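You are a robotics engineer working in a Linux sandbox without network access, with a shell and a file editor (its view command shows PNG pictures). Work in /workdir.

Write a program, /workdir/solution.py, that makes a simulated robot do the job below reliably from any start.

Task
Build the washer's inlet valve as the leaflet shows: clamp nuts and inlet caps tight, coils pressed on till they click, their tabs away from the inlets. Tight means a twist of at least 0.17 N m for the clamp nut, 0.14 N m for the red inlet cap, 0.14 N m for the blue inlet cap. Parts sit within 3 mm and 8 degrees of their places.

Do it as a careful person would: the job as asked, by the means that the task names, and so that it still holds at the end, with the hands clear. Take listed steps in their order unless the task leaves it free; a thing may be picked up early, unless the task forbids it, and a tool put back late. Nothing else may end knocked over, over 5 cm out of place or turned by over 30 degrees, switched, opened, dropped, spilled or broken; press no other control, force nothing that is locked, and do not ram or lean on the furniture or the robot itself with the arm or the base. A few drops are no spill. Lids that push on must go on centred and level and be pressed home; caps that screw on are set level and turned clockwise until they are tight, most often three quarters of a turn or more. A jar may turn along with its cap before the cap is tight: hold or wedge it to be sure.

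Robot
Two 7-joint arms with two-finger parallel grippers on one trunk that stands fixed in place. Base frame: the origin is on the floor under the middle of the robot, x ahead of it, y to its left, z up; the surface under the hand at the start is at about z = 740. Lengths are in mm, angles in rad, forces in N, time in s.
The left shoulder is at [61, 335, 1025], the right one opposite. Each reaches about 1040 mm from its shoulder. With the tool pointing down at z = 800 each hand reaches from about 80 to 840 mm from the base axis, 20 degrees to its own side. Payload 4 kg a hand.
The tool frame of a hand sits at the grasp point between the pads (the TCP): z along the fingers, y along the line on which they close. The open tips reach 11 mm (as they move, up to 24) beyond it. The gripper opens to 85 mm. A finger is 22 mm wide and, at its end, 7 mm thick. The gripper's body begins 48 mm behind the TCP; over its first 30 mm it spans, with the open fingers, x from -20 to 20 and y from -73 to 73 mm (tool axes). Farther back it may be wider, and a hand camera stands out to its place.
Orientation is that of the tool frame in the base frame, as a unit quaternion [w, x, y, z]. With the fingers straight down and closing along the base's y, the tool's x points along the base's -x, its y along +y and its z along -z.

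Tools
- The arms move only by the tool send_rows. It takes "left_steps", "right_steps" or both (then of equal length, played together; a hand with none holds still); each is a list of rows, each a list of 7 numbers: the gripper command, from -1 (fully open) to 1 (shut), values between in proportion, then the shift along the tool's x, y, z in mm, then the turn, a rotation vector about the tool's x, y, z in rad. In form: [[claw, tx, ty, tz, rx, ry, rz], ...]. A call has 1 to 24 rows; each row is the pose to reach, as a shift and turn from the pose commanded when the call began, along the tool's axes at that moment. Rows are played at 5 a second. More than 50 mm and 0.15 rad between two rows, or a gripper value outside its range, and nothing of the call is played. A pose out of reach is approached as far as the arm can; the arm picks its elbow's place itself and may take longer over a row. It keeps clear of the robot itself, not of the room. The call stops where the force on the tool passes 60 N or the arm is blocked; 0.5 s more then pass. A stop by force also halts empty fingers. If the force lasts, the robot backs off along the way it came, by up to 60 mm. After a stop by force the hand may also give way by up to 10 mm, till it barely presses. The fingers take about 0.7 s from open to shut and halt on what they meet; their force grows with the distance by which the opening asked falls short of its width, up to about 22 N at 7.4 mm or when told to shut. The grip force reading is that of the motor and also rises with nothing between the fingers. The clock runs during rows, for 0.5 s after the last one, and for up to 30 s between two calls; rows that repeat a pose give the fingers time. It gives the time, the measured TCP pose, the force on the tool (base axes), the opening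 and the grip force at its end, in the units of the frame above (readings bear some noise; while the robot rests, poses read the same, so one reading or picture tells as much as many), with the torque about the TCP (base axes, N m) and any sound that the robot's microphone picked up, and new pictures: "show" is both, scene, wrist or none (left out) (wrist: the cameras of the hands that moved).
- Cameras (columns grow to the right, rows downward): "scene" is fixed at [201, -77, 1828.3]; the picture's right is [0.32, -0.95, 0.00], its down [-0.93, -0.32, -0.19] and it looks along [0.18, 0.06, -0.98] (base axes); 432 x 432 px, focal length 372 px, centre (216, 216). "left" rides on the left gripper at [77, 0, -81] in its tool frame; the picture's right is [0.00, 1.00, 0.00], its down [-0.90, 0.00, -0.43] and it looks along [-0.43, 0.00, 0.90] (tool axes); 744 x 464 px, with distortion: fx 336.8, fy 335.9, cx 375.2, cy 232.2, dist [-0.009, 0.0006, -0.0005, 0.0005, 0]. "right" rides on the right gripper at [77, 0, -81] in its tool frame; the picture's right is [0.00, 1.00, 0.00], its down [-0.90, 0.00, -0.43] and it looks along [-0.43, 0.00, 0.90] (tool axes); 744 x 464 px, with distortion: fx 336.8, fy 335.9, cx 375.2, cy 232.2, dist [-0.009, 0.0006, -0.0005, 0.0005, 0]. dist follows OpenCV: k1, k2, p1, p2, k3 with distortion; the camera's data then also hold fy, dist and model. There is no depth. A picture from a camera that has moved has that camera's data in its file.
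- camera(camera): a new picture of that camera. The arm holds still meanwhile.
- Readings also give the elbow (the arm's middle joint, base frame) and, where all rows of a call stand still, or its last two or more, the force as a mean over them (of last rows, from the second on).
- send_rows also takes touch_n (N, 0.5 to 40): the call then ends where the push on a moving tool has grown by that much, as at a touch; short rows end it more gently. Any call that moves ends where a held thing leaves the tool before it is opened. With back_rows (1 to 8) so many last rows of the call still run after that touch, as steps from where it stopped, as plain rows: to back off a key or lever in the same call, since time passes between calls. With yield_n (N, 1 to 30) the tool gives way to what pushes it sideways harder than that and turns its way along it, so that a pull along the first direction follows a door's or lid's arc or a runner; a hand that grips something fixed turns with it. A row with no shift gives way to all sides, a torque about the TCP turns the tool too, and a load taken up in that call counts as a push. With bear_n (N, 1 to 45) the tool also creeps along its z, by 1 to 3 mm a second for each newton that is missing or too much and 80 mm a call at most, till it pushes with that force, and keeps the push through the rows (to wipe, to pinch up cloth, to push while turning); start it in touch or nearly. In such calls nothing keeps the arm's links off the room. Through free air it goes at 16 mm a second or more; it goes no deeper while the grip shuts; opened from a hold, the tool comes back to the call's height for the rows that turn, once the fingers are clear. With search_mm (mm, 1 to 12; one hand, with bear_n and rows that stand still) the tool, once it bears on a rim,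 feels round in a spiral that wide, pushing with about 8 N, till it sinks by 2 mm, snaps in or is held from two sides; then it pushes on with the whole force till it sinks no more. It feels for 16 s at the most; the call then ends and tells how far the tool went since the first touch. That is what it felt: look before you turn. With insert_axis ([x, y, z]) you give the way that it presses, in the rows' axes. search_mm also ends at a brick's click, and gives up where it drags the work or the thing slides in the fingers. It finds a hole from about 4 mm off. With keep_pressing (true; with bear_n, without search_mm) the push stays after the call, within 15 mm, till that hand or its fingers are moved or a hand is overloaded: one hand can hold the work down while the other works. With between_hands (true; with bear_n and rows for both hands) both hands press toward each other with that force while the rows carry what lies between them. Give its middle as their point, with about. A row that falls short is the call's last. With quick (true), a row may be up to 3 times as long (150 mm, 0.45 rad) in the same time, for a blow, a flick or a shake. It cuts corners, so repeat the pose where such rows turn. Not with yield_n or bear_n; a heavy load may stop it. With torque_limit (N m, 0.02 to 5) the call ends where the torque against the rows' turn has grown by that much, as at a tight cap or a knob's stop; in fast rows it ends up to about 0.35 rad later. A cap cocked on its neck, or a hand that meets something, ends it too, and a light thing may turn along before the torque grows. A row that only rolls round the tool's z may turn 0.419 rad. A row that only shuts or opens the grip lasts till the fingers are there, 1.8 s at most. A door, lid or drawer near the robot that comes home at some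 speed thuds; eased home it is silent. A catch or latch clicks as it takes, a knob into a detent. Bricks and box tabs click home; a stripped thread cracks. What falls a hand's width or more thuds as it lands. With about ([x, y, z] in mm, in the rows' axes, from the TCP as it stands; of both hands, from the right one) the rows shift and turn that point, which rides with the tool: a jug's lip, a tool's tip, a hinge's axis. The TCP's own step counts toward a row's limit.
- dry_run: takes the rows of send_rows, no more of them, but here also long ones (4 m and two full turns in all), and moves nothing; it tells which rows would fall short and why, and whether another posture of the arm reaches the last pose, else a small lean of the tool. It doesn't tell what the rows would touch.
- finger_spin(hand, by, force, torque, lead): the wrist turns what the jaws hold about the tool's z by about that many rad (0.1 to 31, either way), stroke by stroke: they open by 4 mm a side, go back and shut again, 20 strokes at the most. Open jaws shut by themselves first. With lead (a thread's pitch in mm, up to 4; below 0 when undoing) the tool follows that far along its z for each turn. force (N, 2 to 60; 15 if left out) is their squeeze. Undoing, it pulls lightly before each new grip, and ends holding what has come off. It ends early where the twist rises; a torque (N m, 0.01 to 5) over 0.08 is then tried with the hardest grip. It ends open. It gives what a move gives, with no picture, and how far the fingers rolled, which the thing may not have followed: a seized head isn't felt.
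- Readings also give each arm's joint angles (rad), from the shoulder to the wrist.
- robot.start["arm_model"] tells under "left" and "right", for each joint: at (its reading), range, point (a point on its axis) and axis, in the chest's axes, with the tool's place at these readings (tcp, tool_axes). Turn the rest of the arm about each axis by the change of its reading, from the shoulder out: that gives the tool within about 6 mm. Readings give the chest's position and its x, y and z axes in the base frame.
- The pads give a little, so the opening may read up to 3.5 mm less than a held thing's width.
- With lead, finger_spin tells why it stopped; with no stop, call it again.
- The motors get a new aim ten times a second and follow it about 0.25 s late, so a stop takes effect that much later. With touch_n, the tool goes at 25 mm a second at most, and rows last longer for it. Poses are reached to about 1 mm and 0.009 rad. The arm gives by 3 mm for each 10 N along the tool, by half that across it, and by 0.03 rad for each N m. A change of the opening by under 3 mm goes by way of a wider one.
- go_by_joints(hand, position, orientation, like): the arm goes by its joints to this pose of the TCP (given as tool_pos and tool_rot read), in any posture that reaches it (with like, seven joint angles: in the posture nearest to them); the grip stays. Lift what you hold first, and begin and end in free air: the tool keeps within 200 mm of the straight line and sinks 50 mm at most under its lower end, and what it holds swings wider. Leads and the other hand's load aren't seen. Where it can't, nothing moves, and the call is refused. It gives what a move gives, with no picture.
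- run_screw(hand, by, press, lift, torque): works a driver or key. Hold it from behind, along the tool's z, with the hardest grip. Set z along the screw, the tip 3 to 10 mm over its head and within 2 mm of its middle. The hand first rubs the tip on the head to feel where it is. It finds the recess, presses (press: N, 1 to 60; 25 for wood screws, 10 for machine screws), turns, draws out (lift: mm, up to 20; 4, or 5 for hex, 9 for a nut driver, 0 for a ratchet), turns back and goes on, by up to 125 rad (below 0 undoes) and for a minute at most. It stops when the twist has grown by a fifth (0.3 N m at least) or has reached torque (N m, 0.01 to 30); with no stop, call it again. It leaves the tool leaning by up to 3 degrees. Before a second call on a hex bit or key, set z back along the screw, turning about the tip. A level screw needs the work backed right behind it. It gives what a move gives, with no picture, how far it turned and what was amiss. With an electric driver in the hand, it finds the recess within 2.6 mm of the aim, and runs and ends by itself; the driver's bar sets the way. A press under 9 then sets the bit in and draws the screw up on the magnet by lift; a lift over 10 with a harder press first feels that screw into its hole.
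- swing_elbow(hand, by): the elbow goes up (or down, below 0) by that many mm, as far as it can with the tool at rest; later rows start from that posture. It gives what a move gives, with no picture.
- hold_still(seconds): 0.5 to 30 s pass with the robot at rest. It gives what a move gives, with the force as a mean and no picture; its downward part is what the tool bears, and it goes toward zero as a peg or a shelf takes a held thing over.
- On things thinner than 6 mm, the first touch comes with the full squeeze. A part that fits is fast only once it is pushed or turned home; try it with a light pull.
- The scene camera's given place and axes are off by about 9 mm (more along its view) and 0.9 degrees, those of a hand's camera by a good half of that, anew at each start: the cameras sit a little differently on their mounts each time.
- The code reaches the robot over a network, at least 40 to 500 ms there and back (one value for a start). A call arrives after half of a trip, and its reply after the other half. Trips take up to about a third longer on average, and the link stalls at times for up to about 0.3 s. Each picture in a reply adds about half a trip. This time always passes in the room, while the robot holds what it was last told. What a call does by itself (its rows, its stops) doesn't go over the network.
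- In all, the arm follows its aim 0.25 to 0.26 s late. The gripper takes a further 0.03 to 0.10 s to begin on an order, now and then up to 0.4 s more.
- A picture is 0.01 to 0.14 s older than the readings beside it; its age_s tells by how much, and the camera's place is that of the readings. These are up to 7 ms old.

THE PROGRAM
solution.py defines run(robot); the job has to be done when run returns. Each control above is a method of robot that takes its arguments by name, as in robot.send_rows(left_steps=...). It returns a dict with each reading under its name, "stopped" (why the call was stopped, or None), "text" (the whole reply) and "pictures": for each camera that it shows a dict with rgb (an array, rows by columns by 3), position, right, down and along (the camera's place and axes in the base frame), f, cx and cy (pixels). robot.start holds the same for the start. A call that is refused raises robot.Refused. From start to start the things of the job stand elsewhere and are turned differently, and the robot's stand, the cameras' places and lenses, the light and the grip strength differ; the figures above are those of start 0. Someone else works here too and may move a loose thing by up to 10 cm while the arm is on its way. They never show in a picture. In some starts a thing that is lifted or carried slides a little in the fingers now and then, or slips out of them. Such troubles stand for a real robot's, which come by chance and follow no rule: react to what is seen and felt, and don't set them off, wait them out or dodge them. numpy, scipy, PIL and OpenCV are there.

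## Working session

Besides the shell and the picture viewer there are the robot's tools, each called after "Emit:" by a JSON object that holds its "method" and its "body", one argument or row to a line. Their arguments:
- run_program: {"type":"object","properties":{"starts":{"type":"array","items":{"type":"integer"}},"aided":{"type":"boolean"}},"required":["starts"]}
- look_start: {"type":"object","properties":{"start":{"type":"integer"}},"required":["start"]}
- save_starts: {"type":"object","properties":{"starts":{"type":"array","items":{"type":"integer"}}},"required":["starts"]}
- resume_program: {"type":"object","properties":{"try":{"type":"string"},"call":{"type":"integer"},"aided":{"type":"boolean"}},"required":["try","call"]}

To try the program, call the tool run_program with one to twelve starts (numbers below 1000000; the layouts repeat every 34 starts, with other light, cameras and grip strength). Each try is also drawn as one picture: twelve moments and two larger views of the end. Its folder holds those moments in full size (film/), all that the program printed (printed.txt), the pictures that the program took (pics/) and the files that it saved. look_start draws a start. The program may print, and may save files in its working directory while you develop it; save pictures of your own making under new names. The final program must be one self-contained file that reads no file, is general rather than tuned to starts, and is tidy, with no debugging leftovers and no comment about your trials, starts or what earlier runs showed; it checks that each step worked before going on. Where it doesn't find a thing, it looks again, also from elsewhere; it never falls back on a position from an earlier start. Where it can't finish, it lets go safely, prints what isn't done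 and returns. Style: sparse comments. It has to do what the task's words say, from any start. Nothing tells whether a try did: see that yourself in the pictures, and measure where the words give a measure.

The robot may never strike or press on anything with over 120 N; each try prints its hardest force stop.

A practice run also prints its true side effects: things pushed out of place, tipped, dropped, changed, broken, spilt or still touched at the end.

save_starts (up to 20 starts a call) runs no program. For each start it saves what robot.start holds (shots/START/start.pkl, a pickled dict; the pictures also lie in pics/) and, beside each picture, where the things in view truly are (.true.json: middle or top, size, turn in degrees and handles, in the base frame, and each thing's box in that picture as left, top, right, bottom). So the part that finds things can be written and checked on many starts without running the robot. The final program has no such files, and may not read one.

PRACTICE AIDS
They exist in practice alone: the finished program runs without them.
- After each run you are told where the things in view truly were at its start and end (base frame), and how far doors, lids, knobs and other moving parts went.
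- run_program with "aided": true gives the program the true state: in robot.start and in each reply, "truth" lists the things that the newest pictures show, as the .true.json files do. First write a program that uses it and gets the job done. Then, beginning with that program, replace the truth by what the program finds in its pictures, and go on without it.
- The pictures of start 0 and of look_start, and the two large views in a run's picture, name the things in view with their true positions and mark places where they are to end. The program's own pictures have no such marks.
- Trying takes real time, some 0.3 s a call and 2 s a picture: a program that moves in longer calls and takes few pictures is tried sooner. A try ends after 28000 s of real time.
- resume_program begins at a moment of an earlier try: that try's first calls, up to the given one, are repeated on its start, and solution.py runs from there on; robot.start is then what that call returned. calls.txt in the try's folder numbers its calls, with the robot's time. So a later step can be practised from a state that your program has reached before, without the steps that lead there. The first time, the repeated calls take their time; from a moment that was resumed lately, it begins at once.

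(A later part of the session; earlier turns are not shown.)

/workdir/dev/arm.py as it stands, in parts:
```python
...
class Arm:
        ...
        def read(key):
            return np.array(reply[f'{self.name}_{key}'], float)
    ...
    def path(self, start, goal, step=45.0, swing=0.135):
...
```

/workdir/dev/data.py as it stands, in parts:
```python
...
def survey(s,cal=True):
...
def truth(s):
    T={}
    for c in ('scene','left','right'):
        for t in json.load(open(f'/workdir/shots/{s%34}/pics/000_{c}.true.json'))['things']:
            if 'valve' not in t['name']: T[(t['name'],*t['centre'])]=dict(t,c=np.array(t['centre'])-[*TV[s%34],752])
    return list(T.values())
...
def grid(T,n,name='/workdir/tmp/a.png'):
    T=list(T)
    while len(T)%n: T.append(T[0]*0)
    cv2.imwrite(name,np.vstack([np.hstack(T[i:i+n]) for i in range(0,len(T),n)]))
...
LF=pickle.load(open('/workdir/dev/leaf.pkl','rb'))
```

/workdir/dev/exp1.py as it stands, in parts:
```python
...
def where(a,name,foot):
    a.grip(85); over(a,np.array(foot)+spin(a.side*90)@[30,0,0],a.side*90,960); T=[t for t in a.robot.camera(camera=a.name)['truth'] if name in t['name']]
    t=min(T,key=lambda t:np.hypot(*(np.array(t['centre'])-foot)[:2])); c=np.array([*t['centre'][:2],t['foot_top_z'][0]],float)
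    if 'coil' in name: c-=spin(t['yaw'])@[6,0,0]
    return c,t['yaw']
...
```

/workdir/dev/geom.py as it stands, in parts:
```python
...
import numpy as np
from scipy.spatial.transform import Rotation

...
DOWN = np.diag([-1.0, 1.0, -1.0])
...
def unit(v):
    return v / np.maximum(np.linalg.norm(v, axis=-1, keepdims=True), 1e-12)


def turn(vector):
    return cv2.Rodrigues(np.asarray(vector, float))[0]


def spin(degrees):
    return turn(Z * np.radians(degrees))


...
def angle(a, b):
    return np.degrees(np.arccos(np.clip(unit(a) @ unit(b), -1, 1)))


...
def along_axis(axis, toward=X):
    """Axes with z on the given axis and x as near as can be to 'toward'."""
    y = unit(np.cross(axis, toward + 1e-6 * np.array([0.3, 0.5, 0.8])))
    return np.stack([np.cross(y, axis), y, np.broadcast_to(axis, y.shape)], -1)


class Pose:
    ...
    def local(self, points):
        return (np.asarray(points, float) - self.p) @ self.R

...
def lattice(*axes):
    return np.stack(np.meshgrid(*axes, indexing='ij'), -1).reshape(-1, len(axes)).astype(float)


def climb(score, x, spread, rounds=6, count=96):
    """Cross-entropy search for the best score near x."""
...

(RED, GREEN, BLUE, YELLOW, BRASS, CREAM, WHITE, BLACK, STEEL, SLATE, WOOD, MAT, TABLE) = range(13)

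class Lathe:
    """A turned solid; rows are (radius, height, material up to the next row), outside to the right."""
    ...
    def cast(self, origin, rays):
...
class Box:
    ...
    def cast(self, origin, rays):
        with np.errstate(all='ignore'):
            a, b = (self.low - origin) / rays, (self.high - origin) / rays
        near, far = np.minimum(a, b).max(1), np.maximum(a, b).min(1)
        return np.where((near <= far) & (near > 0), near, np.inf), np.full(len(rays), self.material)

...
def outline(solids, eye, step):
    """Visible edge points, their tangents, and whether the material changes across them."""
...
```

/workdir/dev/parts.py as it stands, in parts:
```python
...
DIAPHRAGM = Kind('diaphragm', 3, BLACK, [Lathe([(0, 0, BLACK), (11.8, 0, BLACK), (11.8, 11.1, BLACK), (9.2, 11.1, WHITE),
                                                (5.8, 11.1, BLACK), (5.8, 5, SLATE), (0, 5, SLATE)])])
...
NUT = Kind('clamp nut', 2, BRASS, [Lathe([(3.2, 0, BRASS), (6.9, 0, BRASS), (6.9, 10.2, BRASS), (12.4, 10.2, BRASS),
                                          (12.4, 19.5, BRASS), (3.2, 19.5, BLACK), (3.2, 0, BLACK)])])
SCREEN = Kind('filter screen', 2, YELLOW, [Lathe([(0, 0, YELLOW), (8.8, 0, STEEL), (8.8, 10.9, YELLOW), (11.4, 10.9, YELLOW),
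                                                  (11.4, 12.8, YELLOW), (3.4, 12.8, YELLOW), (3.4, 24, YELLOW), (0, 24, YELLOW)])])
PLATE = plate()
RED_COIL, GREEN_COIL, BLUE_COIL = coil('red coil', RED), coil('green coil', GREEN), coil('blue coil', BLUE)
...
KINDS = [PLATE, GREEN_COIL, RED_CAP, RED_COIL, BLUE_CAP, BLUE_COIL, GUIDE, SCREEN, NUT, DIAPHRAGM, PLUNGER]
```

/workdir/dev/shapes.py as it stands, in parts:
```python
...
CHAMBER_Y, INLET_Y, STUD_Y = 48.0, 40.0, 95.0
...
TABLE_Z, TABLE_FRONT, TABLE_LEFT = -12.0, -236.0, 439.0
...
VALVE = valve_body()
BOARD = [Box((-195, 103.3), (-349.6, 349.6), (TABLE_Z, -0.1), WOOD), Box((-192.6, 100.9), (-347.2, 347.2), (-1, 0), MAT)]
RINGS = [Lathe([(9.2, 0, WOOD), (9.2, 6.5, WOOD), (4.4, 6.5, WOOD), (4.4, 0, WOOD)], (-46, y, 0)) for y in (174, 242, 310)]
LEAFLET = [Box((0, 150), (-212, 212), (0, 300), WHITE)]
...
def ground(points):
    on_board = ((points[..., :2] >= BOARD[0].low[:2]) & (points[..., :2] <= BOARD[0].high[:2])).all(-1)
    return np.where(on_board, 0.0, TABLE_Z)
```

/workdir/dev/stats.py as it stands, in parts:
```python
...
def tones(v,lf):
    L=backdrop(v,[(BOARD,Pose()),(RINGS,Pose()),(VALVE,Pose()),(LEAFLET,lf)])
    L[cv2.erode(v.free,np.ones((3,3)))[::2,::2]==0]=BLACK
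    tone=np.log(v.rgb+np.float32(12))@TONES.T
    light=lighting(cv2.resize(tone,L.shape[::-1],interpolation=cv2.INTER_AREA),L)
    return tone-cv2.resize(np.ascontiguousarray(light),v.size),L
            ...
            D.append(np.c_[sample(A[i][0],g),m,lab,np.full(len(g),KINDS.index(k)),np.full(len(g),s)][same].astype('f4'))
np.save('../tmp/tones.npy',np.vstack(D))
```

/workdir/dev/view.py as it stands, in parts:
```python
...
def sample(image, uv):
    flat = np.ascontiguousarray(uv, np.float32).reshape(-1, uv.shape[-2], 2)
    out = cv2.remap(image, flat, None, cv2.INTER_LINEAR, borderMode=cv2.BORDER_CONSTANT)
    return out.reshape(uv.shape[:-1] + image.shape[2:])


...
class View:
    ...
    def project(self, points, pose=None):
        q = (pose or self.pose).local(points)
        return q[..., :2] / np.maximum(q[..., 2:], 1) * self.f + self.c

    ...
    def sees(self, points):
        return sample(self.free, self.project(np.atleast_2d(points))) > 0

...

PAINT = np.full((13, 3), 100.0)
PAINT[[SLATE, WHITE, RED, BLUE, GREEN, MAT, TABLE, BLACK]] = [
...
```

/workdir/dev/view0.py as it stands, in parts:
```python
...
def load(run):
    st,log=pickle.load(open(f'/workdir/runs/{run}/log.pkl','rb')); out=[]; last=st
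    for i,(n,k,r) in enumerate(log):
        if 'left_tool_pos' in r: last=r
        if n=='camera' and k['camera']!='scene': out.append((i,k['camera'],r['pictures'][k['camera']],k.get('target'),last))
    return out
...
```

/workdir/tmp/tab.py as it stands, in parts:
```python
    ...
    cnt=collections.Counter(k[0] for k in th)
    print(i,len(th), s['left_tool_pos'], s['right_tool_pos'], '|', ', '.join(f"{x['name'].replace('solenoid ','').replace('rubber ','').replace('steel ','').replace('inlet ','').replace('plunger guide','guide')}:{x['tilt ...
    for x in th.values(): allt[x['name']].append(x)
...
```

```bash
cd /workdir/dev; cat > /tmp/t.py <<'E'
from data import *
from clues import *
D=np.load('../tmp/tones.npy'); print(D.shape)
names='RED GREEN BLUE YELLOW BRASS CREAM WHITE BLACK STEEL SLATE WOOD MAT TABLE'.split()
G=[(n,D[D[:,3]==i]) for i,n in enumerate(names[:8])]
G[4]=('BRASS',D[(D[:,3]==BRASS)&(D[:,5]==KINDS.index(NUT))])
G+=[('spade',D[(D[:,3]==BRASS)&(D[:,5]!=KINDS.index(NUT))])]
G+=[('steel '+k.name,D[(D[:,3]==STEEL)&(D[:,5]==KINDS.index(k))]) for k in (PLATE,RED_COIL,SCREEN)]
G+=[('plunger '+names[l],D[(D[:,3]==STEEL)&(D[:,5]==10)&(D[:,4]==l)]) for l in (MAT,TABLE)]
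G+=[('slate '+k.name,D[(D[:,3]==SLATE)&(D[:,5]==KINDS.index(k))]) for k in (PLATE,DIAPHRAGM)]
G+=[('bg '+names[l],D[(D[:,3]==-1)&(D[:,4]==l)]) for l in (MAT,TABLE)]
T=[]
for n,d in G:
    ims=[]
    for a,b,ra,rb in ((1,0,(-2,2),(-2,1.2)),(1,2,(-2,2),(-1.2,1.2))):
        H=np.histogram2d(d[:,b],d[:,a],(100,125),(rb,ra))[0][::-1]; im=cv2.applyColorMap(np.uint8(255*np.log1p(H/H.max()*300)/np.log(301)),cv2.COLORMAP_INFERNO)
        im=cv2.resize(im,None,fx=2,fy=2,interpolation=0); cv2.line(im,(125,0),(125,200),(90,90,90)); y=int(200*rb[1]/(rb[1]-rb[0])); cv2.line(im,(0,y),(250,y),(90,90,90)); im[:,-1]=255; im[-1]=255; ims.append(im)
    cv2.putText(ims[0],n,(3,14),0,.45,(255,255,255)); T.append(np.hstack(ims))
    print(n,len(d),np.percentile(d[:,:3],[5,25,50,75,95],axis=0).T.round(2).tolist())
grid(T,3)
E
python3 -c "exec(open('/tmp/t.py').read())" | sed 's/000000[0-9]*//g; s/99999[0-9]*/9/g'
```

```text
(2047258, 7)
RED 12185 [[-1.34, -0.92, -0.63, -0.38, -0.03], [0.22, 0.51, 0.73, 0.91, 1.09], [-0.49, -0.42, -0.35, -0.25, -0.1]]
GREEN 10216 [[-1.29, -0.87, -0.63, -0.34, -0.02], [-0.32, -0.26, -0.12, -0.05, 0.05], [0.16, 0.32, 0.42, 0.49, 0.57]]
BLUE 13975 [[-1.38, -0.92, -0.68, -0.38, 0.01], [-1.01, -0.91, -0.78, -0.54, -0.2], [-0.08, -0.05, -0.03, -0.02, 0.0]]
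YELLOW 28014 [[-0.53, -0.06, 0.05, 0.12, 0.21], [0.67, 0.98, 1.14, 1.31, 1.59], [0.27, 0.36, 0.42, 0.48, 0.58]]
BRASS 15663 [[-0.74, -0.53, -0.26, 0.09, 0.41], [0.31, 0.64, 0.96, 1.15, 1.26], [0.1, 0.22, 0.31, 0.35, 0.37]]
CREAM 65594 [[-0.19, 0.17, 0.35, 0.44, 0.53], [0.13, 0.27, 0.32, 0.35, 0.39], [0.06, 0.08, 0.09, 0.1, 0.11]]
WHITE 6580 [[0.23, 0.47, 0.56, 0.62, 0.68], [-0.05, 0.01, 0.02, 0.05, 0.08], [0.0, 0.01, 0.01, 0.02, 0.02]]
BLACK 15201 [[-1.5, -1.19, -0.84, -0.65, -0.43], [-0.15, -0.04, 0.02, 0.06, 0.2], [-0.03, -0.01, -0.0, 0.01, 0.04]]
spade 1587 [[-1.25, -0.88, -0.7, -0.52, -0.16], [0.08, 0.38, 0.58, 0.8, 1.09], [0.05, 0.12, 0.19, 0.28, 0.37]]
steel retainer plate 55935 [[-0.27, 0.22, 0.4, 0.55, 0.66], [-0.15, -0.02, 0.03, 0.07, 0.13], [0.01, 0.01, 0.02, 0.02, 0.03]]
steel red coil 9746 [[-0.04, 0.17, 0.36, 0.49, 0.65], [-0.1, -0.03, 0.01, 0.06, 0.16], [0.0, 0.02, 0.02, 0.03, 0.04]]
steel filter screen 1984 [[-0.94, -0.83, -0.71, -0.54, 0.02], [-0.28, -0.18, 0.02, 0.27, 0.61], [-0.01, 0.01, 0.03, 0.08, 0.19]]
plunger MAT 34093 [[-0.54, -0.35, -0.24, 0.11, 0.54], [-0.36, -0.33, -0.27, -0.05, 0.03], [-0.01, 0.0, 0.01, 0.02, 0.03]]
plunger TABLE 21578 [[-0.46, -0.31, -0.17, 0.07, 0.43], [-0.11, -0.01, 0.01, 0.05, 0.16], [0.0, 0.01, 0.02, 0.03, 0.04]]
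slate retainer plate 2748 [[-1.89, -1.24, -0.94, -0.71, -0.34], [-0.25, -0.22, -0.16, -0.04, 0.15], [-0.03, 0.0, 0.01, 0.02, 0.04]]
slate diaphragm 2999 [[-0.92, -0.33, -0.07, 0.08, 0.22], [0.03, 0.06, 0.07, 0.09, 0.14], [-0.0, 0.01, 0.01, 0.02, 0.02]]
bg MAT 1110576 [[-0.24, -0.06, -0.01, 0.01, 0.03], [-0.3, -0.29, -0.29, -0.28, -0.24], [0.01, 0.01, 0.01, 0.02, 0.02]]
bg TABLE 526692 [[-0.22, 0.01, 0.07, 0.09, 0.12], [0.01, 0.02, 0.02, 0.02, 0.05], [0.03, 0.03, 0.03, 0.04, 0.04]]
```

View /workdir/tmp/a.png

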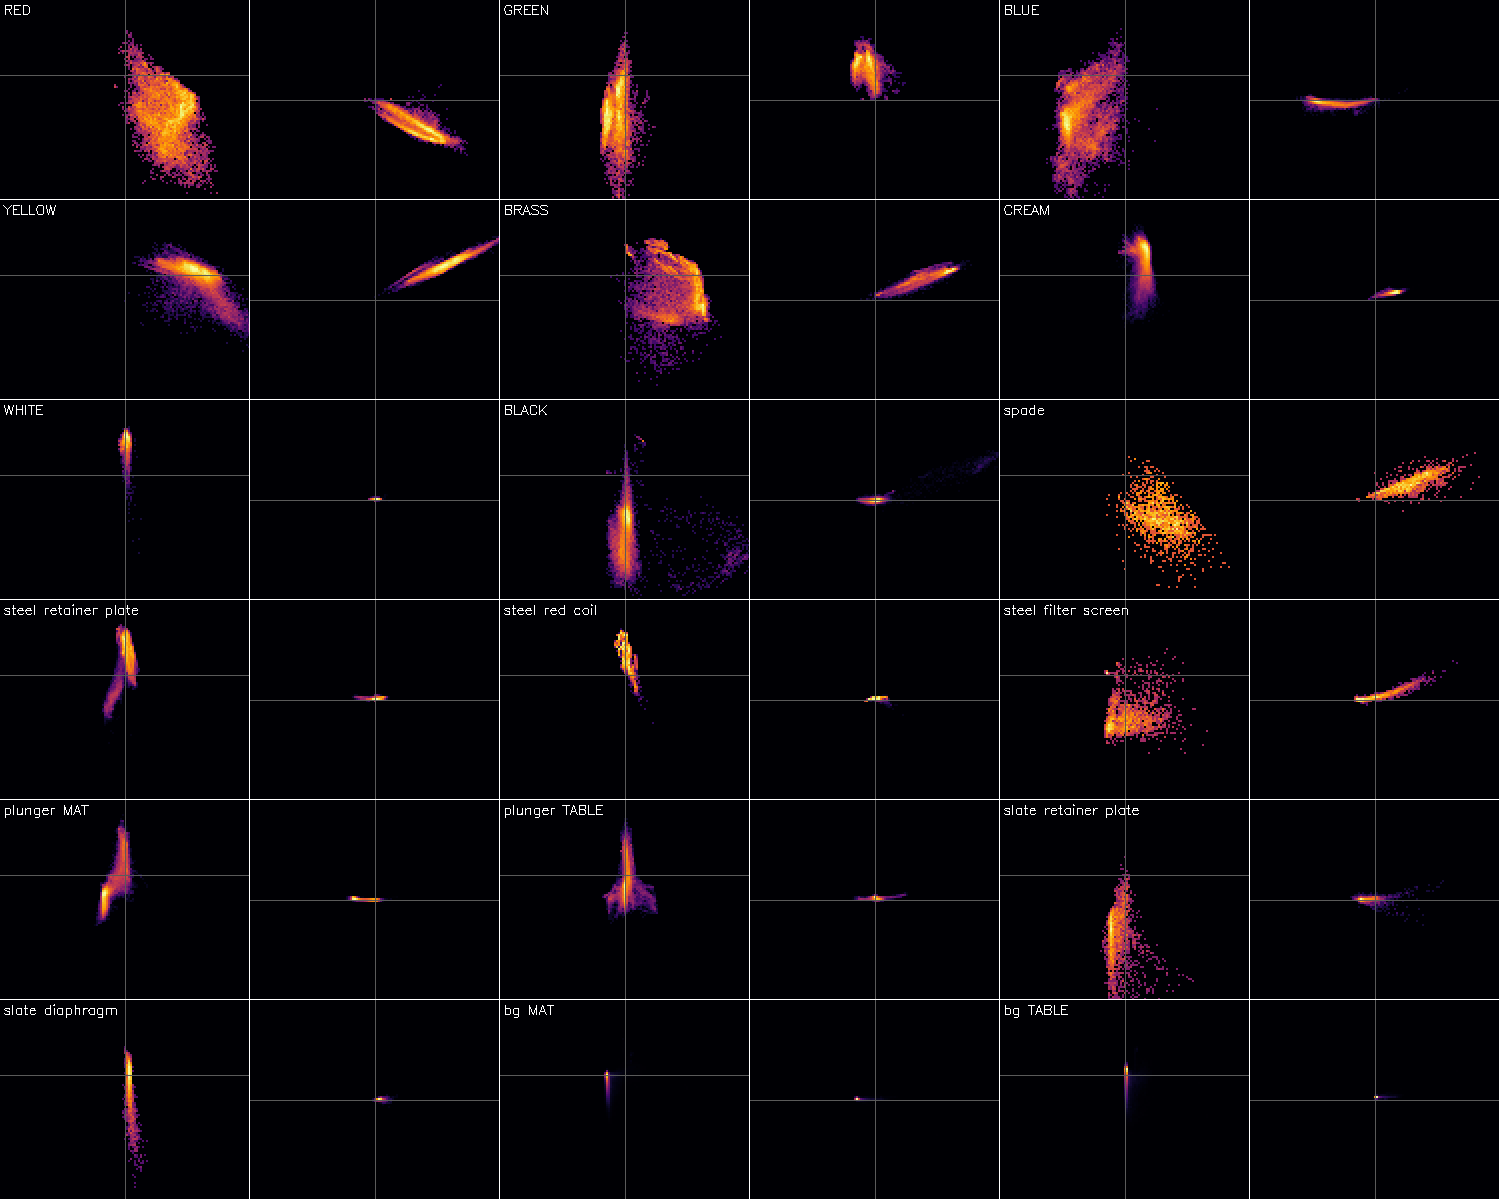

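```bash
cd /workdir/dev; sed -i 's/SLATE, WOOD, MAT, TABLE) = range(13)/MIRROR, SLATE, WOOD, MAT, TABLE) = range(14)/' geom.py; sed -i 's/PAINT = np.full((13, 3)/PAINT = np.full((14, 3)/' view.py
cat > parts.py <<'E'
from shapes import *  #DEV


# ---------------------------------------------------------------- parts

AREA_POINTS, EDGE_POINTS, EDGE_WORTH = 110, 70, 3.0


class Kind:
    """A sort of loose part. Its frame has the origin in the middle of its foot and z up, as it is fitted."""

    def __init__(self, name, count, colour, solids, turned=True):
        self.name, self.count, self.colour, self.solids, self.turned = name, count, colour, solids, turned
        self.skin = np.vstack([solid.edges(1e3 * X, 4)[0] for solid in solids])
        self.hull = self.skin[ConvexHull(self.skin).vertices]
        self.middle = self.skin[:, 2].max() / 2 * Z
        self.radius = np.linalg.norm(self.skin - self.middle, axis=1).max()
        self.looks = {}

    def look(self, polar, azimuth):
        """Rows (point, tangent, material, weight) that sample the faces and edges seen from one side."""
        if (polar, azimuth) not in self.looks:
            R = spin(azimuth) @ turn(Y * np.radians(polar))
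            eye, step = self.middle + (170 + 4 * self.radius) * R[:, 2], self.radius / 24
            grid = step * lattice(np.arange(-26, 27), np.arange(-26, 27), [0]) @ spin(23)
            rays = unit(self.middle + grid @ R.T - eye)
            depth, material = cast(self.solids, eye, rays)
            hit = material >= 0
            faces = np.c_[eye + depth[hit, None] * rays[hit], 0 * rays[hit], material[hit], np.full(hit.sum(), step ** 2)]
            points, tangents, marked = outline(self.solids, eye, step * 2)
            length = 2 * step * np.linalg.norm(np.cross(tangents, R[:, 2]), axis=1)
            edges = np.c_[points, tangents, 0 * length, EDGE_WORTH * length * (0.4 + 0.6 * marked)]
            rows = np.vstack([some[np.linspace(0, len(some) - 1, n).astype(int)] * np.r_[np.ones(7), len(some) / n]
                              for some, n in ((faces, AREA_POINTS), (edges, EDGE_POINTS))])
            rows[:, :3] -= self.middle
            self.looks[polar, azimuth] = np.float32(rows)
        return self.looks[polar, azimuth]


def coil(name, colour):
    body = Lathe([(6.8, 0, STEEL), (13.6, 0, colour), (14.7, 1, colour), (14.7, 24.9, colour), (13.6, 25.9, STEEL),
                  (6.8, 25.9, colour), (6.8, 0, colour)])
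    spades = [Box((19, 26.8), (y - 0.4, y + 0.4), (14.5, 20.8), BRASS) for y in (-4, 4)]
    return Kind(name, 1, colour, [body, Box((12.8, 19), (-7.1, 7.1), (13.3, 23.3), colour), *spades], False)


def cap(name, colour):
    return Kind(name, 1, colour, [Lathe([(0, 28, colour), (14.6, 28, colour), (14.6, 0, colour), (17.2, 0, colour),
                                         (17.2, 32, colour), (0, 32, colour)])])


def plate():
    holes = [Lathe([(r, 12.05, BLACK), (0, 12.05, BLACK)], (0, y, 0))
             for y, r in ((0, 7), (CHAMBER_Y, 7), (-CHAMBER_Y, 7), (STUD_Y, 3.5), (-STUD_Y, 3.5))]
    flanges = [Box((side * 18, side * 20.4), (-108, 108), (0, 9), MIRROR) for side in (1, -1)]
    return Kind('retainer plate', 1, STEEL, [Box((-20.4, 20.4), (-108, 108), (9, 12), STEEL), *flanges, *holes], False)


DIAPHRAGM = Kind('diaphragm', 3, BLACK, [Lathe([(0, 0, BLACK), (11.8, 0, BLACK), (11.8, 11.1, BLACK), (9.2, 11.1, WHITE),
                                                (5.8, 11.1, BLACK), (5.8, 5, MIRROR), (0, 5, MIRROR)])])
PLUNGER = Kind('plunger', 3, MIRROR, [Lathe([(0, 0, STEEL), (3.9, 0, MIRROR), (3.9, 25, STEEL), (0, 25, STEEL)])])
GUIDE = Kind('plunger guide', 3, CREAM, [Lathe([(0, 8.8, CREAM), (13.4, 8.8, CREAM), (13.4, 0, CREAM), (16.4, 0, CREAM),
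                                                (16.4, 11.2, CREAM), (6.5, 11.2, CREAM), (6.5, 43.3, CREAM), (0, 43.3, CREAM)])])
NUT = Kind('clamp nut', 2, BRASS, [Lathe([(3.2, 0, BRASS), (6.9, 0, BRASS), (6.9, 10.2, BRASS), (12.4, 10.2, BRASS),
                                          (12.4, 19.5, BRASS), (3.2, 19.5, BLACK), (3.2, 0, BLACK)])])
SCREEN = Kind('filter screen', 2, YELLOW, [Lathe([(0, 0, MIRROR), (8.8, 0, MIRROR), (8.8, 10.9, YELLOW), (11.4, 10.9, YELLOW),
                                                  (11.4, 12.8, YELLOW), (3.4, 12.8, YELLOW), (3.4, 24, YELLOW), (0, 24, YELLOW)])])
PLATE = plate()
RED_COIL, GREEN_COIL, BLUE_COIL = coil('red coil', RED), coil('green coil', GREEN), coil('blue coil', BLUE)
RED_CAP, BLUE_CAP = cap('red inlet cap', RED), cap('blue inlet cap', BLUE)
KINDS = [PLATE, GREEN_COIL, RED_CAP, RED_COIL, BLUE_CAP, BLUE_COIL, GUIDE, SCREEN, NUT, DIAPHRAGM, PLUNGER]


class Part:
    def __init__(self, kind, pose, score=0.0, fit=0.0):
        self.kind, self.pose, self.score, self.fit = kind, pose, score, fit

    @property
    def centre(self):
        return self.pose(self.kind.middle)
E
sed -i 's/^from scipy.spatial.transform import Rotation/from scipy.spatial import ConvexHull\nfrom scipy.spatial.transform import Rotation/' geom.py
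cat > clues.py <<'E'
from view import *  #DEV
from parts import *  #DEV


# ---------------------------------------------------------------- what stands out from the table

TONES = np.float32([[1 / 3, 1 / 3, 1 / 3], [1, 0, -1], [-0.5, 1, -0.5]])
GROUND_TONE = {MAT: (0.0, -0.29, 0.015), TABLE: (0.08, 0.02, 0.035), SLATE: (-0.35, -0.03, 0.0)}
# Lightness and its spread, hue, saturation and its spread, and the spread across the hue.
COLOURS = {RED: (-0.55, 0.5, -25, 0.85, 0.3, 0.1), GREEN: (-0.6, 0.5, 108, 0.45, 0.15, 0.14),
           BLUE: (-0.5, 0.5, 182, 0.8, 0.2, 0.045), YELLOW: (0.03, 0.25, 20.5, 1.2, 0.3, 0.04),
           BRASS: (-0.25, 0.45, 17.7, 0.9, 0.33, 0.04), CREAM: (0.28, 0.28, 15.5, 0.32, 0.08, 0.025),
           WHITE: (0.52, 0.2, 30, 0.02, 0.07, 0.025), BLACK: (-1.0, 0.36, 0, 0.0, 0.14, 0.035),
           STEEL: (0.38, 0.25, 0, 0.01, 0.1, 0.03), MIRROR: (-0.15, 0.4, 0, -0.1, 0.2, 0.035)}
COVERED = WOOD


def on_table(points):
    x, y = points[..., 0], points[..., 1]
    return (x > TABLE_FRONT) & (x < 330) & (y < TABLE_LEFT) & (y > np.maximum(-520, 0.93 * x - 655))


def half_rays(view):
    shape = view.size[1] // 2, view.size[0] // 2
    return view.rays(lattice(*map(np.arange, shape))[:, ::-1] * 2 + 0.5), shape


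def backdrop(view, things):
    """For every other pixel, the ground that should show there."""
    eye, (rays, shape) = view.pose.p, half_rays(view)
    depth = (TABLE_Z - eye[2]) / np.minimum(rays[:, 2], -1e-3)
    label = np.where(on_table(eye + depth[:, None] * rays), TABLE, COVERED)
    for solids, pose in things:
        o, d = pose.local(eye), rays @ pose.R
        corners = np.vstack([solid.edges(o, 6)[0] for solid in solids])
        near = np.flatnonzero(Box(*zip(corners.min(0) - 1, corners.max(0) + 1), 0).cast(o, d)[0] < np.inf)
        t, material = cast(solids, o, d[near])
        hit = t < depth[near]
        label[near[hit]], depth[near[hit]] = material[hit], t[hit]
    label = np.uint8(label.reshape(shape))
    mixed = cv2.morphologyEx(label, cv2.MORPH_GRADIENT, np.ones((3, 3), np.uint8)) > 0
    label[mixed | ~np.isin(label, list(GROUND_TONE)) | (view.free[::2, ::2] == 0)] = COVERED
    return label


def tones(rgb):
    return np.log(rgb + np.float32(12)) @ TONES.T


def smooth(image, weight, sigma):
    small = cv2.resize(np.dstack([image * weight[..., None], weight]), None, fx=0.25, fy=0.25, interpolation=cv2.INTER_AREA)
    total = sum(share * cv2.GaussianBlur(small, (0, 0), sigma * k / 4) for k, share in ((1, 1), (3, 0.03), (12, 1e-3)))
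    total += 1e-5 * small.mean((0, 1))
    return cv2.resize(total[..., :3] / np.maximum(total[..., 3:], 1e-12), image.shape[1::-1])


def bell(tone, centre, spreads):
    return np.exp(-0.5 * (((tone - np.float32(centre)) / np.float32(spreads)) ** 2).sum(-1))


def study(view, things):
    """Notes the ground in a view, and the light and colour cast that its bare stretches tell."""
    label = backdrop(view, things)
    excess = tones(cv2.resize(view.rgb, label.shape[::-1], interpolation=cv2.INTER_AREA))
    for material, own in GROUND_TONE.items():
        excess[label == material] -= np.float32(own)
    bare = np.float32(label >= MAT) + np.float32(1e-4)
    light = np.median(excess[bare >= bare.max()], 0)
    for sigma, spreads in ((40, (0.3, 0.06, 0.04)), (20, (0.15, 0.05, 0.03)), (10, (0.1, 0.04, 0.025))):
        weight = bare * (bell(excess, light, spreads) + 1e-6)
        light = smooth(excess, weight, sigma)
    for material in (MAT, TABLE):
        own = weight * (label == material)
        if own.sum() > 200:
            light[label == material] = smooth(excess, own, 8)[label == material]
    view.label, view.light = label, np.float16(light)
    return view


def cover(view, part):
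    """The view's ground without what a known part hides."""
    label = view.label.copy()
    for solid in part.kind.solids:
        corners = cv2.convexHull(np.int32(np.rint(view.project(part.pose(solid.edges(X, 4)[0])).clip(-4000, 4000) / 2)))
        cv2.fillConvexPoly(label, corners, COVERED)
        cv2.polylines(label, [corners], True, COVERED, 2)
    return label


def evidence(tone, label, materials):
    """For each material: 1 where a pixel looks like it, -1 where like the ground, 0 where neither or unknown."""
    bare = np.zeros(label.shape, np.float32)
    for material, own in GROUND_TONE.items():
        here = label == material
        wide = 4 if material == SLATE else 1
        bare[here] = (4 * bell(tone[here], own, (0.06 * wide, 0.035, 0.025)) +
                      0.7 * bell(tone[here], np.add(own, (-0.15, 0.01, 0)), (0.22, 0.05, 0.025)))
    maps = []
    for material in materials:
        light, light_spread, hue, saturation, *spreads = COLOURS[material]
        like = bell(tone @ np.float32(turn(X * np.radians(hue))), (light, saturation, 0), (light_spread, *spreads)) ** 0.7
        maps.append((like - bare) / (like + bare + 0.06) * (label != COVERED))
    return np.array(maps)


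def ridges(tone, label, scale):
    """For six directions: how clear an edge runs that way."""
    tone = cv2.GaussianBlur(tone, (0, 0), 0.7)
    gx, gy = (cv2.Sobel(tone, -1, *order, scale=scale / 8) for order in ((1, 0), (0, 1)))
    maps = np.array([np.linalg.norm(gy * np.cos(a) - gx * np.sin(a), axis=2) for a in np.radians(np.arange(0, 180, 30))])
    usual = cv2.GaussianBlur(np.float32(maps.max(0)), (0, 0), 3 * scale)
    return np.tanh((maps - 0.5 * maps.max(0) - 0.4 * usual - 0.003) / (0.3 * usual + 0.01)).clip(-0.4) * (label != COVERED)


# ---------------------------------------------------------------- finding parts

def clearance(points):
    """Signed distance to the table, the board and the valve's base."""
    distance = points[..., 2] - TABLE_Z
    for box in (BOARD[0], VALVE[0]):
        out = np.abs(points - (box.low + box.high) / 2) - (box.high - box.low) / 2
        distance = np.minimum(distance, np.linalg.norm(out.clip(0), axis=-1) + out.max(-1).clip(max=0))
    return distance


class Site:
    """What some views show about one spot, for trying poses of parts against."""
    SIZE = 104

    def __init__(self, views, centre, radius=42.0):
        ring = centre + radius / 3 * np.array([X, Y, -X, -Y, Z, 0 * Z])
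        merit = [view.sees(ring).mean() ** 2 / np.linalg.norm(view.pose.p - centre) for view in views]
        self.views = [views[i] for i in np.argsort(merit)[::-1][:6] if merit[i] > max(0.3 * max(merit), 1 / 1500)]
        self.centre, self.cameras, self.maps, self.known = centre, [], [], []
        self.scale = self.SIZE / 2 / radius
        grid = lattice(*[np.arange(self.SIZE) - self.SIZE / 2 + 0.5] * 2, [0])[:, [1, 0, 2]] / self.scale
        for view in self.views:
            R = along_axis(unit(centre - view.pose.p))
            uv = np.float32(view.project(centre + grid @ R.T)).reshape(self.SIZE, self.SIZE, 2)
            label = cv2.remap(view.label, uv / 2 - 0.25, None, cv2.INTER_NEAREST, borderValue=COVERED)
            tone = tones(sample(view.rgb, uv)) - sample(np.float32(view.light), uv / 2 - 0.25)
            maps = np.vstack([evidence(tone, label, COLOURS), ridges(tone, label, self.scale)])
            self.maps.append(np.float32([cv2.GaussianBlur(m, (0, 0), 0.8) for m in maps]))
            self.known.append(label != COVERED)
            self.cameras.append((Pose(view.pose.p, R), float(self.scale * np.linalg.norm(centre - view.pose.p))))

    def shows(self, colour):
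        """The area of that colour near the middle."""
        near = slice(self.SIZE // 4, -self.SIZE // 4)
        return np.mean([(maps[colour, near, near] > 0.5).sum() for maps in self.maps] or [0]) / self.scale ** 2

    def scores(self, kind, centres, Rs, full=False):
        total, most = np.zeros(len(Rs)), np.zeros(len(Rs))
        for (camera, f), maps, known in zip(self.cameras, self.maps, self.known):
            eye = unit(np.einsum('pi,pij->pj', camera.p - centres, Rs))
            step = 6 if kind.turned else 15
            polar = step * np.rint(np.degrees(np.arccos(eye[:, 2].clip(-1, 1))) / step)
            azimuth = 0 if kind.turned else 30 * np.rint(np.degrees(np.arctan2(eye[:, 1], eye[:, 0])) / 30) % 360
            sides, which = np.unique(polar * 360 + azimuth, return_inverse=True)
            rows = np.array([kind.look(*divmod(side, 360)) for side in sides])[which]
            A = np.float32(np.swapaxes(along_axis(Rs[:, :, 2], camera.p - centres) if kind.turned else Rs, 1, 2) @ camera.R)
            q = rows[..., :3] @ A + np.float32(camera.local(centres))[:, None]
            u, v = ((q[..., i] / q[..., 2] * f + self.SIZE / 2).astype(np.int32).clip(0, self.SIZE - 1) for i in (0, 1))
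            t = rows[:, AREA_POINTS:, 3:6] @ A
            layer = rows[..., 6].astype(np.int32)
            layer[:, AREA_POINTS:] = len(COLOURS) + (np.arctan2(t[..., 1], t[..., 0]) * (6 / np.pi) + 6.5).astype(np.int32) % 6
            total += (maps.take((layer * self.SIZE + v) * self.SIZE + u) * rows[..., 7]).sum(1)
            if full:
                most += (known[v, u] * rows[..., 7]).sum(1)
        return (total, most) if full else total

    def rated(self, kind, centres, Rs):
        """Scores, less a share for parts that hover over the ground or sink into it."""
        gap = clearance(centres[:, None] + (kind.hull[::len(kind.hull) // 24 + 1] - kind.middle) @ np.swapaxes(Rs, 1, 2)).min(1)
        total = self.scores(kind, centres, Rs)
        return total - np.abs(total) * 0.03 * (np.abs(gap) - 1).clip(0, 15)

    def polish(self, kind, centre, R, size=1.0):
        def poses(x):
            return centre + x[:, :3], R @ Rotation.from_rotvec(np.radians(x[:, 3:])).as_matrix()
        spread = size * np.array([2, 2, 2.5, 8, 8, 0 if kind.turned else 10])
        x, score = climb(lambda x: self.rated(kind, *poses(x)), np.zeros(6), spread, 6, 56)
        return score, *(a[0] for a in poses(x[None]))

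    def judge(self, kind, pose):
        total, most = self.scores(kind, pose(kind.middle)[None], pose.R[None], True)
        return Part(kind, pose, self.rated(kind, pose(kind.middle)[None], pose.R[None])[0], total[0] / (most[0] + 20))

    def search(self, kind):
        """The pose of a part of this kind that fits best here."""
        axes = [(0, 0), (180, 0)] + [(tilt, yaw) for tilt in (25, 50, 75, 90, 107, 140) for yaw in range(0, 360, 30)]
        turns = np.array([spin(yaw) @ turn(Y * np.radians(tilt)) for tilt, yaw in axes])
        lift = -((kind.hull - kind.middle) @ turns[:, 2].T).min(0)
        spots = self.centre + lattice(*[np.arange(-2, 3) * kind.radius / 5] * 2, [0])
        spots[:, 2] = ground(spots)
        spots = np.vstack([spots, spots[spots[:, 2] > spots[:, 2].min()] * [1, 1, 0] + spots[:, 2].min() * Z])
        rough = np.array([self.scores(kind, spots + height * Z, np.tile(R, (len(spots), 1, 1))) for R, height in zip(turns, lift)])
        seeds = [0]
        for i in np.argsort(-rough.max(1)):
            if len(seeds) < 5 and all(angle(turns[i, :, 2], turns[j, :, 2]) > 20 + 20 * (j > 0) for j in seeds):
                seeds.append(i)
        found = [self.polish(kind, spots[rough[i].argmax()] + lift[i] * Z, turns[i]) for i in seeds]
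        _, centre, R = max(found, key=lambda f: f[0])
        for flip in (np.eye(3), DOWN):
            rolls = np.array([R @ flip @ spin(roll) for roll in range(0, 1 if kind.turned else 360, 15)])
            found.append(self.polish(kind, centre, rolls[self.scores(kind, np.tile(centre, (len(rolls), 1)), rolls).argmax()], 0.5))
        _, centre, R = max(found, key=lambda f: f[0])
        return self.judge(kind, Pose(centre - R @ kind.middle, R))


def vote(views, spots, materials, blur):
    """How well the views agree that something of these materials is at each spot."""
    total, count = np.zeros(spots.shape[:-1], np.float32), np.zeros(spots.shape[:-1], np.float32)
    for view in views:
        tone = tones(cv2.resize(view.rgb, view.label.shape[::-1], interpolation=cv2.INTER_AREA)) - view.light
        image = np.dstack([evidence(tone, view.label, materials).max(0), view.label != COVERED])
        seen = sample(cv2.GaussianBlur(np.float32(image), (0, 0), blur), view.project(spots) / 2 - 0.25)
        weight = np.float32(220 / np.linalg.norm(spots - view.pose.p, axis=-1)) ** 2
        total, count = total + weight * seen[..., 0], count + weight * seen[..., 1]
    return (total - 0.3) / (count + 0.5)
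E
cat > t2.py <<'E'
from data import *
from clues import *
import pickle,os
def studied(s):
    S=survey(s); V=[v for h in S for v in S[h][2][1:]]
    f=f'../tmp/st{s}.pkl'
    if os.path.exists(f):
        for v,(a,b) in zip(V,pickle.load(open(f,'rb'))): v.label,v.light=a,b
    else:
        for v in V: study(v,[(BOARD,Pose()),(RINGS,Pose()),(VALVE,Pose()),(LEAFLET,LF[s])])
        pickle.dump([(v.label,v.light) for v in V],open(f,'wb'))
    return V
if __name__=='__main__':
    T=[]
    for s in (19,33,28,7):
        V=studied(s); t=time.time()
        g=lattice(np.arange(-250,240,2.5),np.arange(-470,450,2.5),[0]).reshape(196,-1,3); g[...,2]=ground(g)
        spots=np.float32([g+h*Z for h in (4,11,18,25)])
        m=vote(V,spots,list(COLOURS),0.8).max(0); print(time.time()-t)
        im=cv2.applyColorMap(np.uint8((m+1)*127),cv2.COLORMAP_VIRIDIS); im=cv2.resize(im,None,fx=2,fy=2)
        for t in truth(s): cv2.circle(im,(int((t['c'][1]+470)*.8),int((t['c'][0]+250)*.8)),16,(0,0,255) if 'plunger' in t['name'] and 'guide' not in t['name'] else (255,255,255))
        T.append(im)
    grid(T,2)
E
python3 t2.py
```

```text
2.1868743896484375
1.6896929740905762
1.5795564651489258
1.7317512035369873
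```

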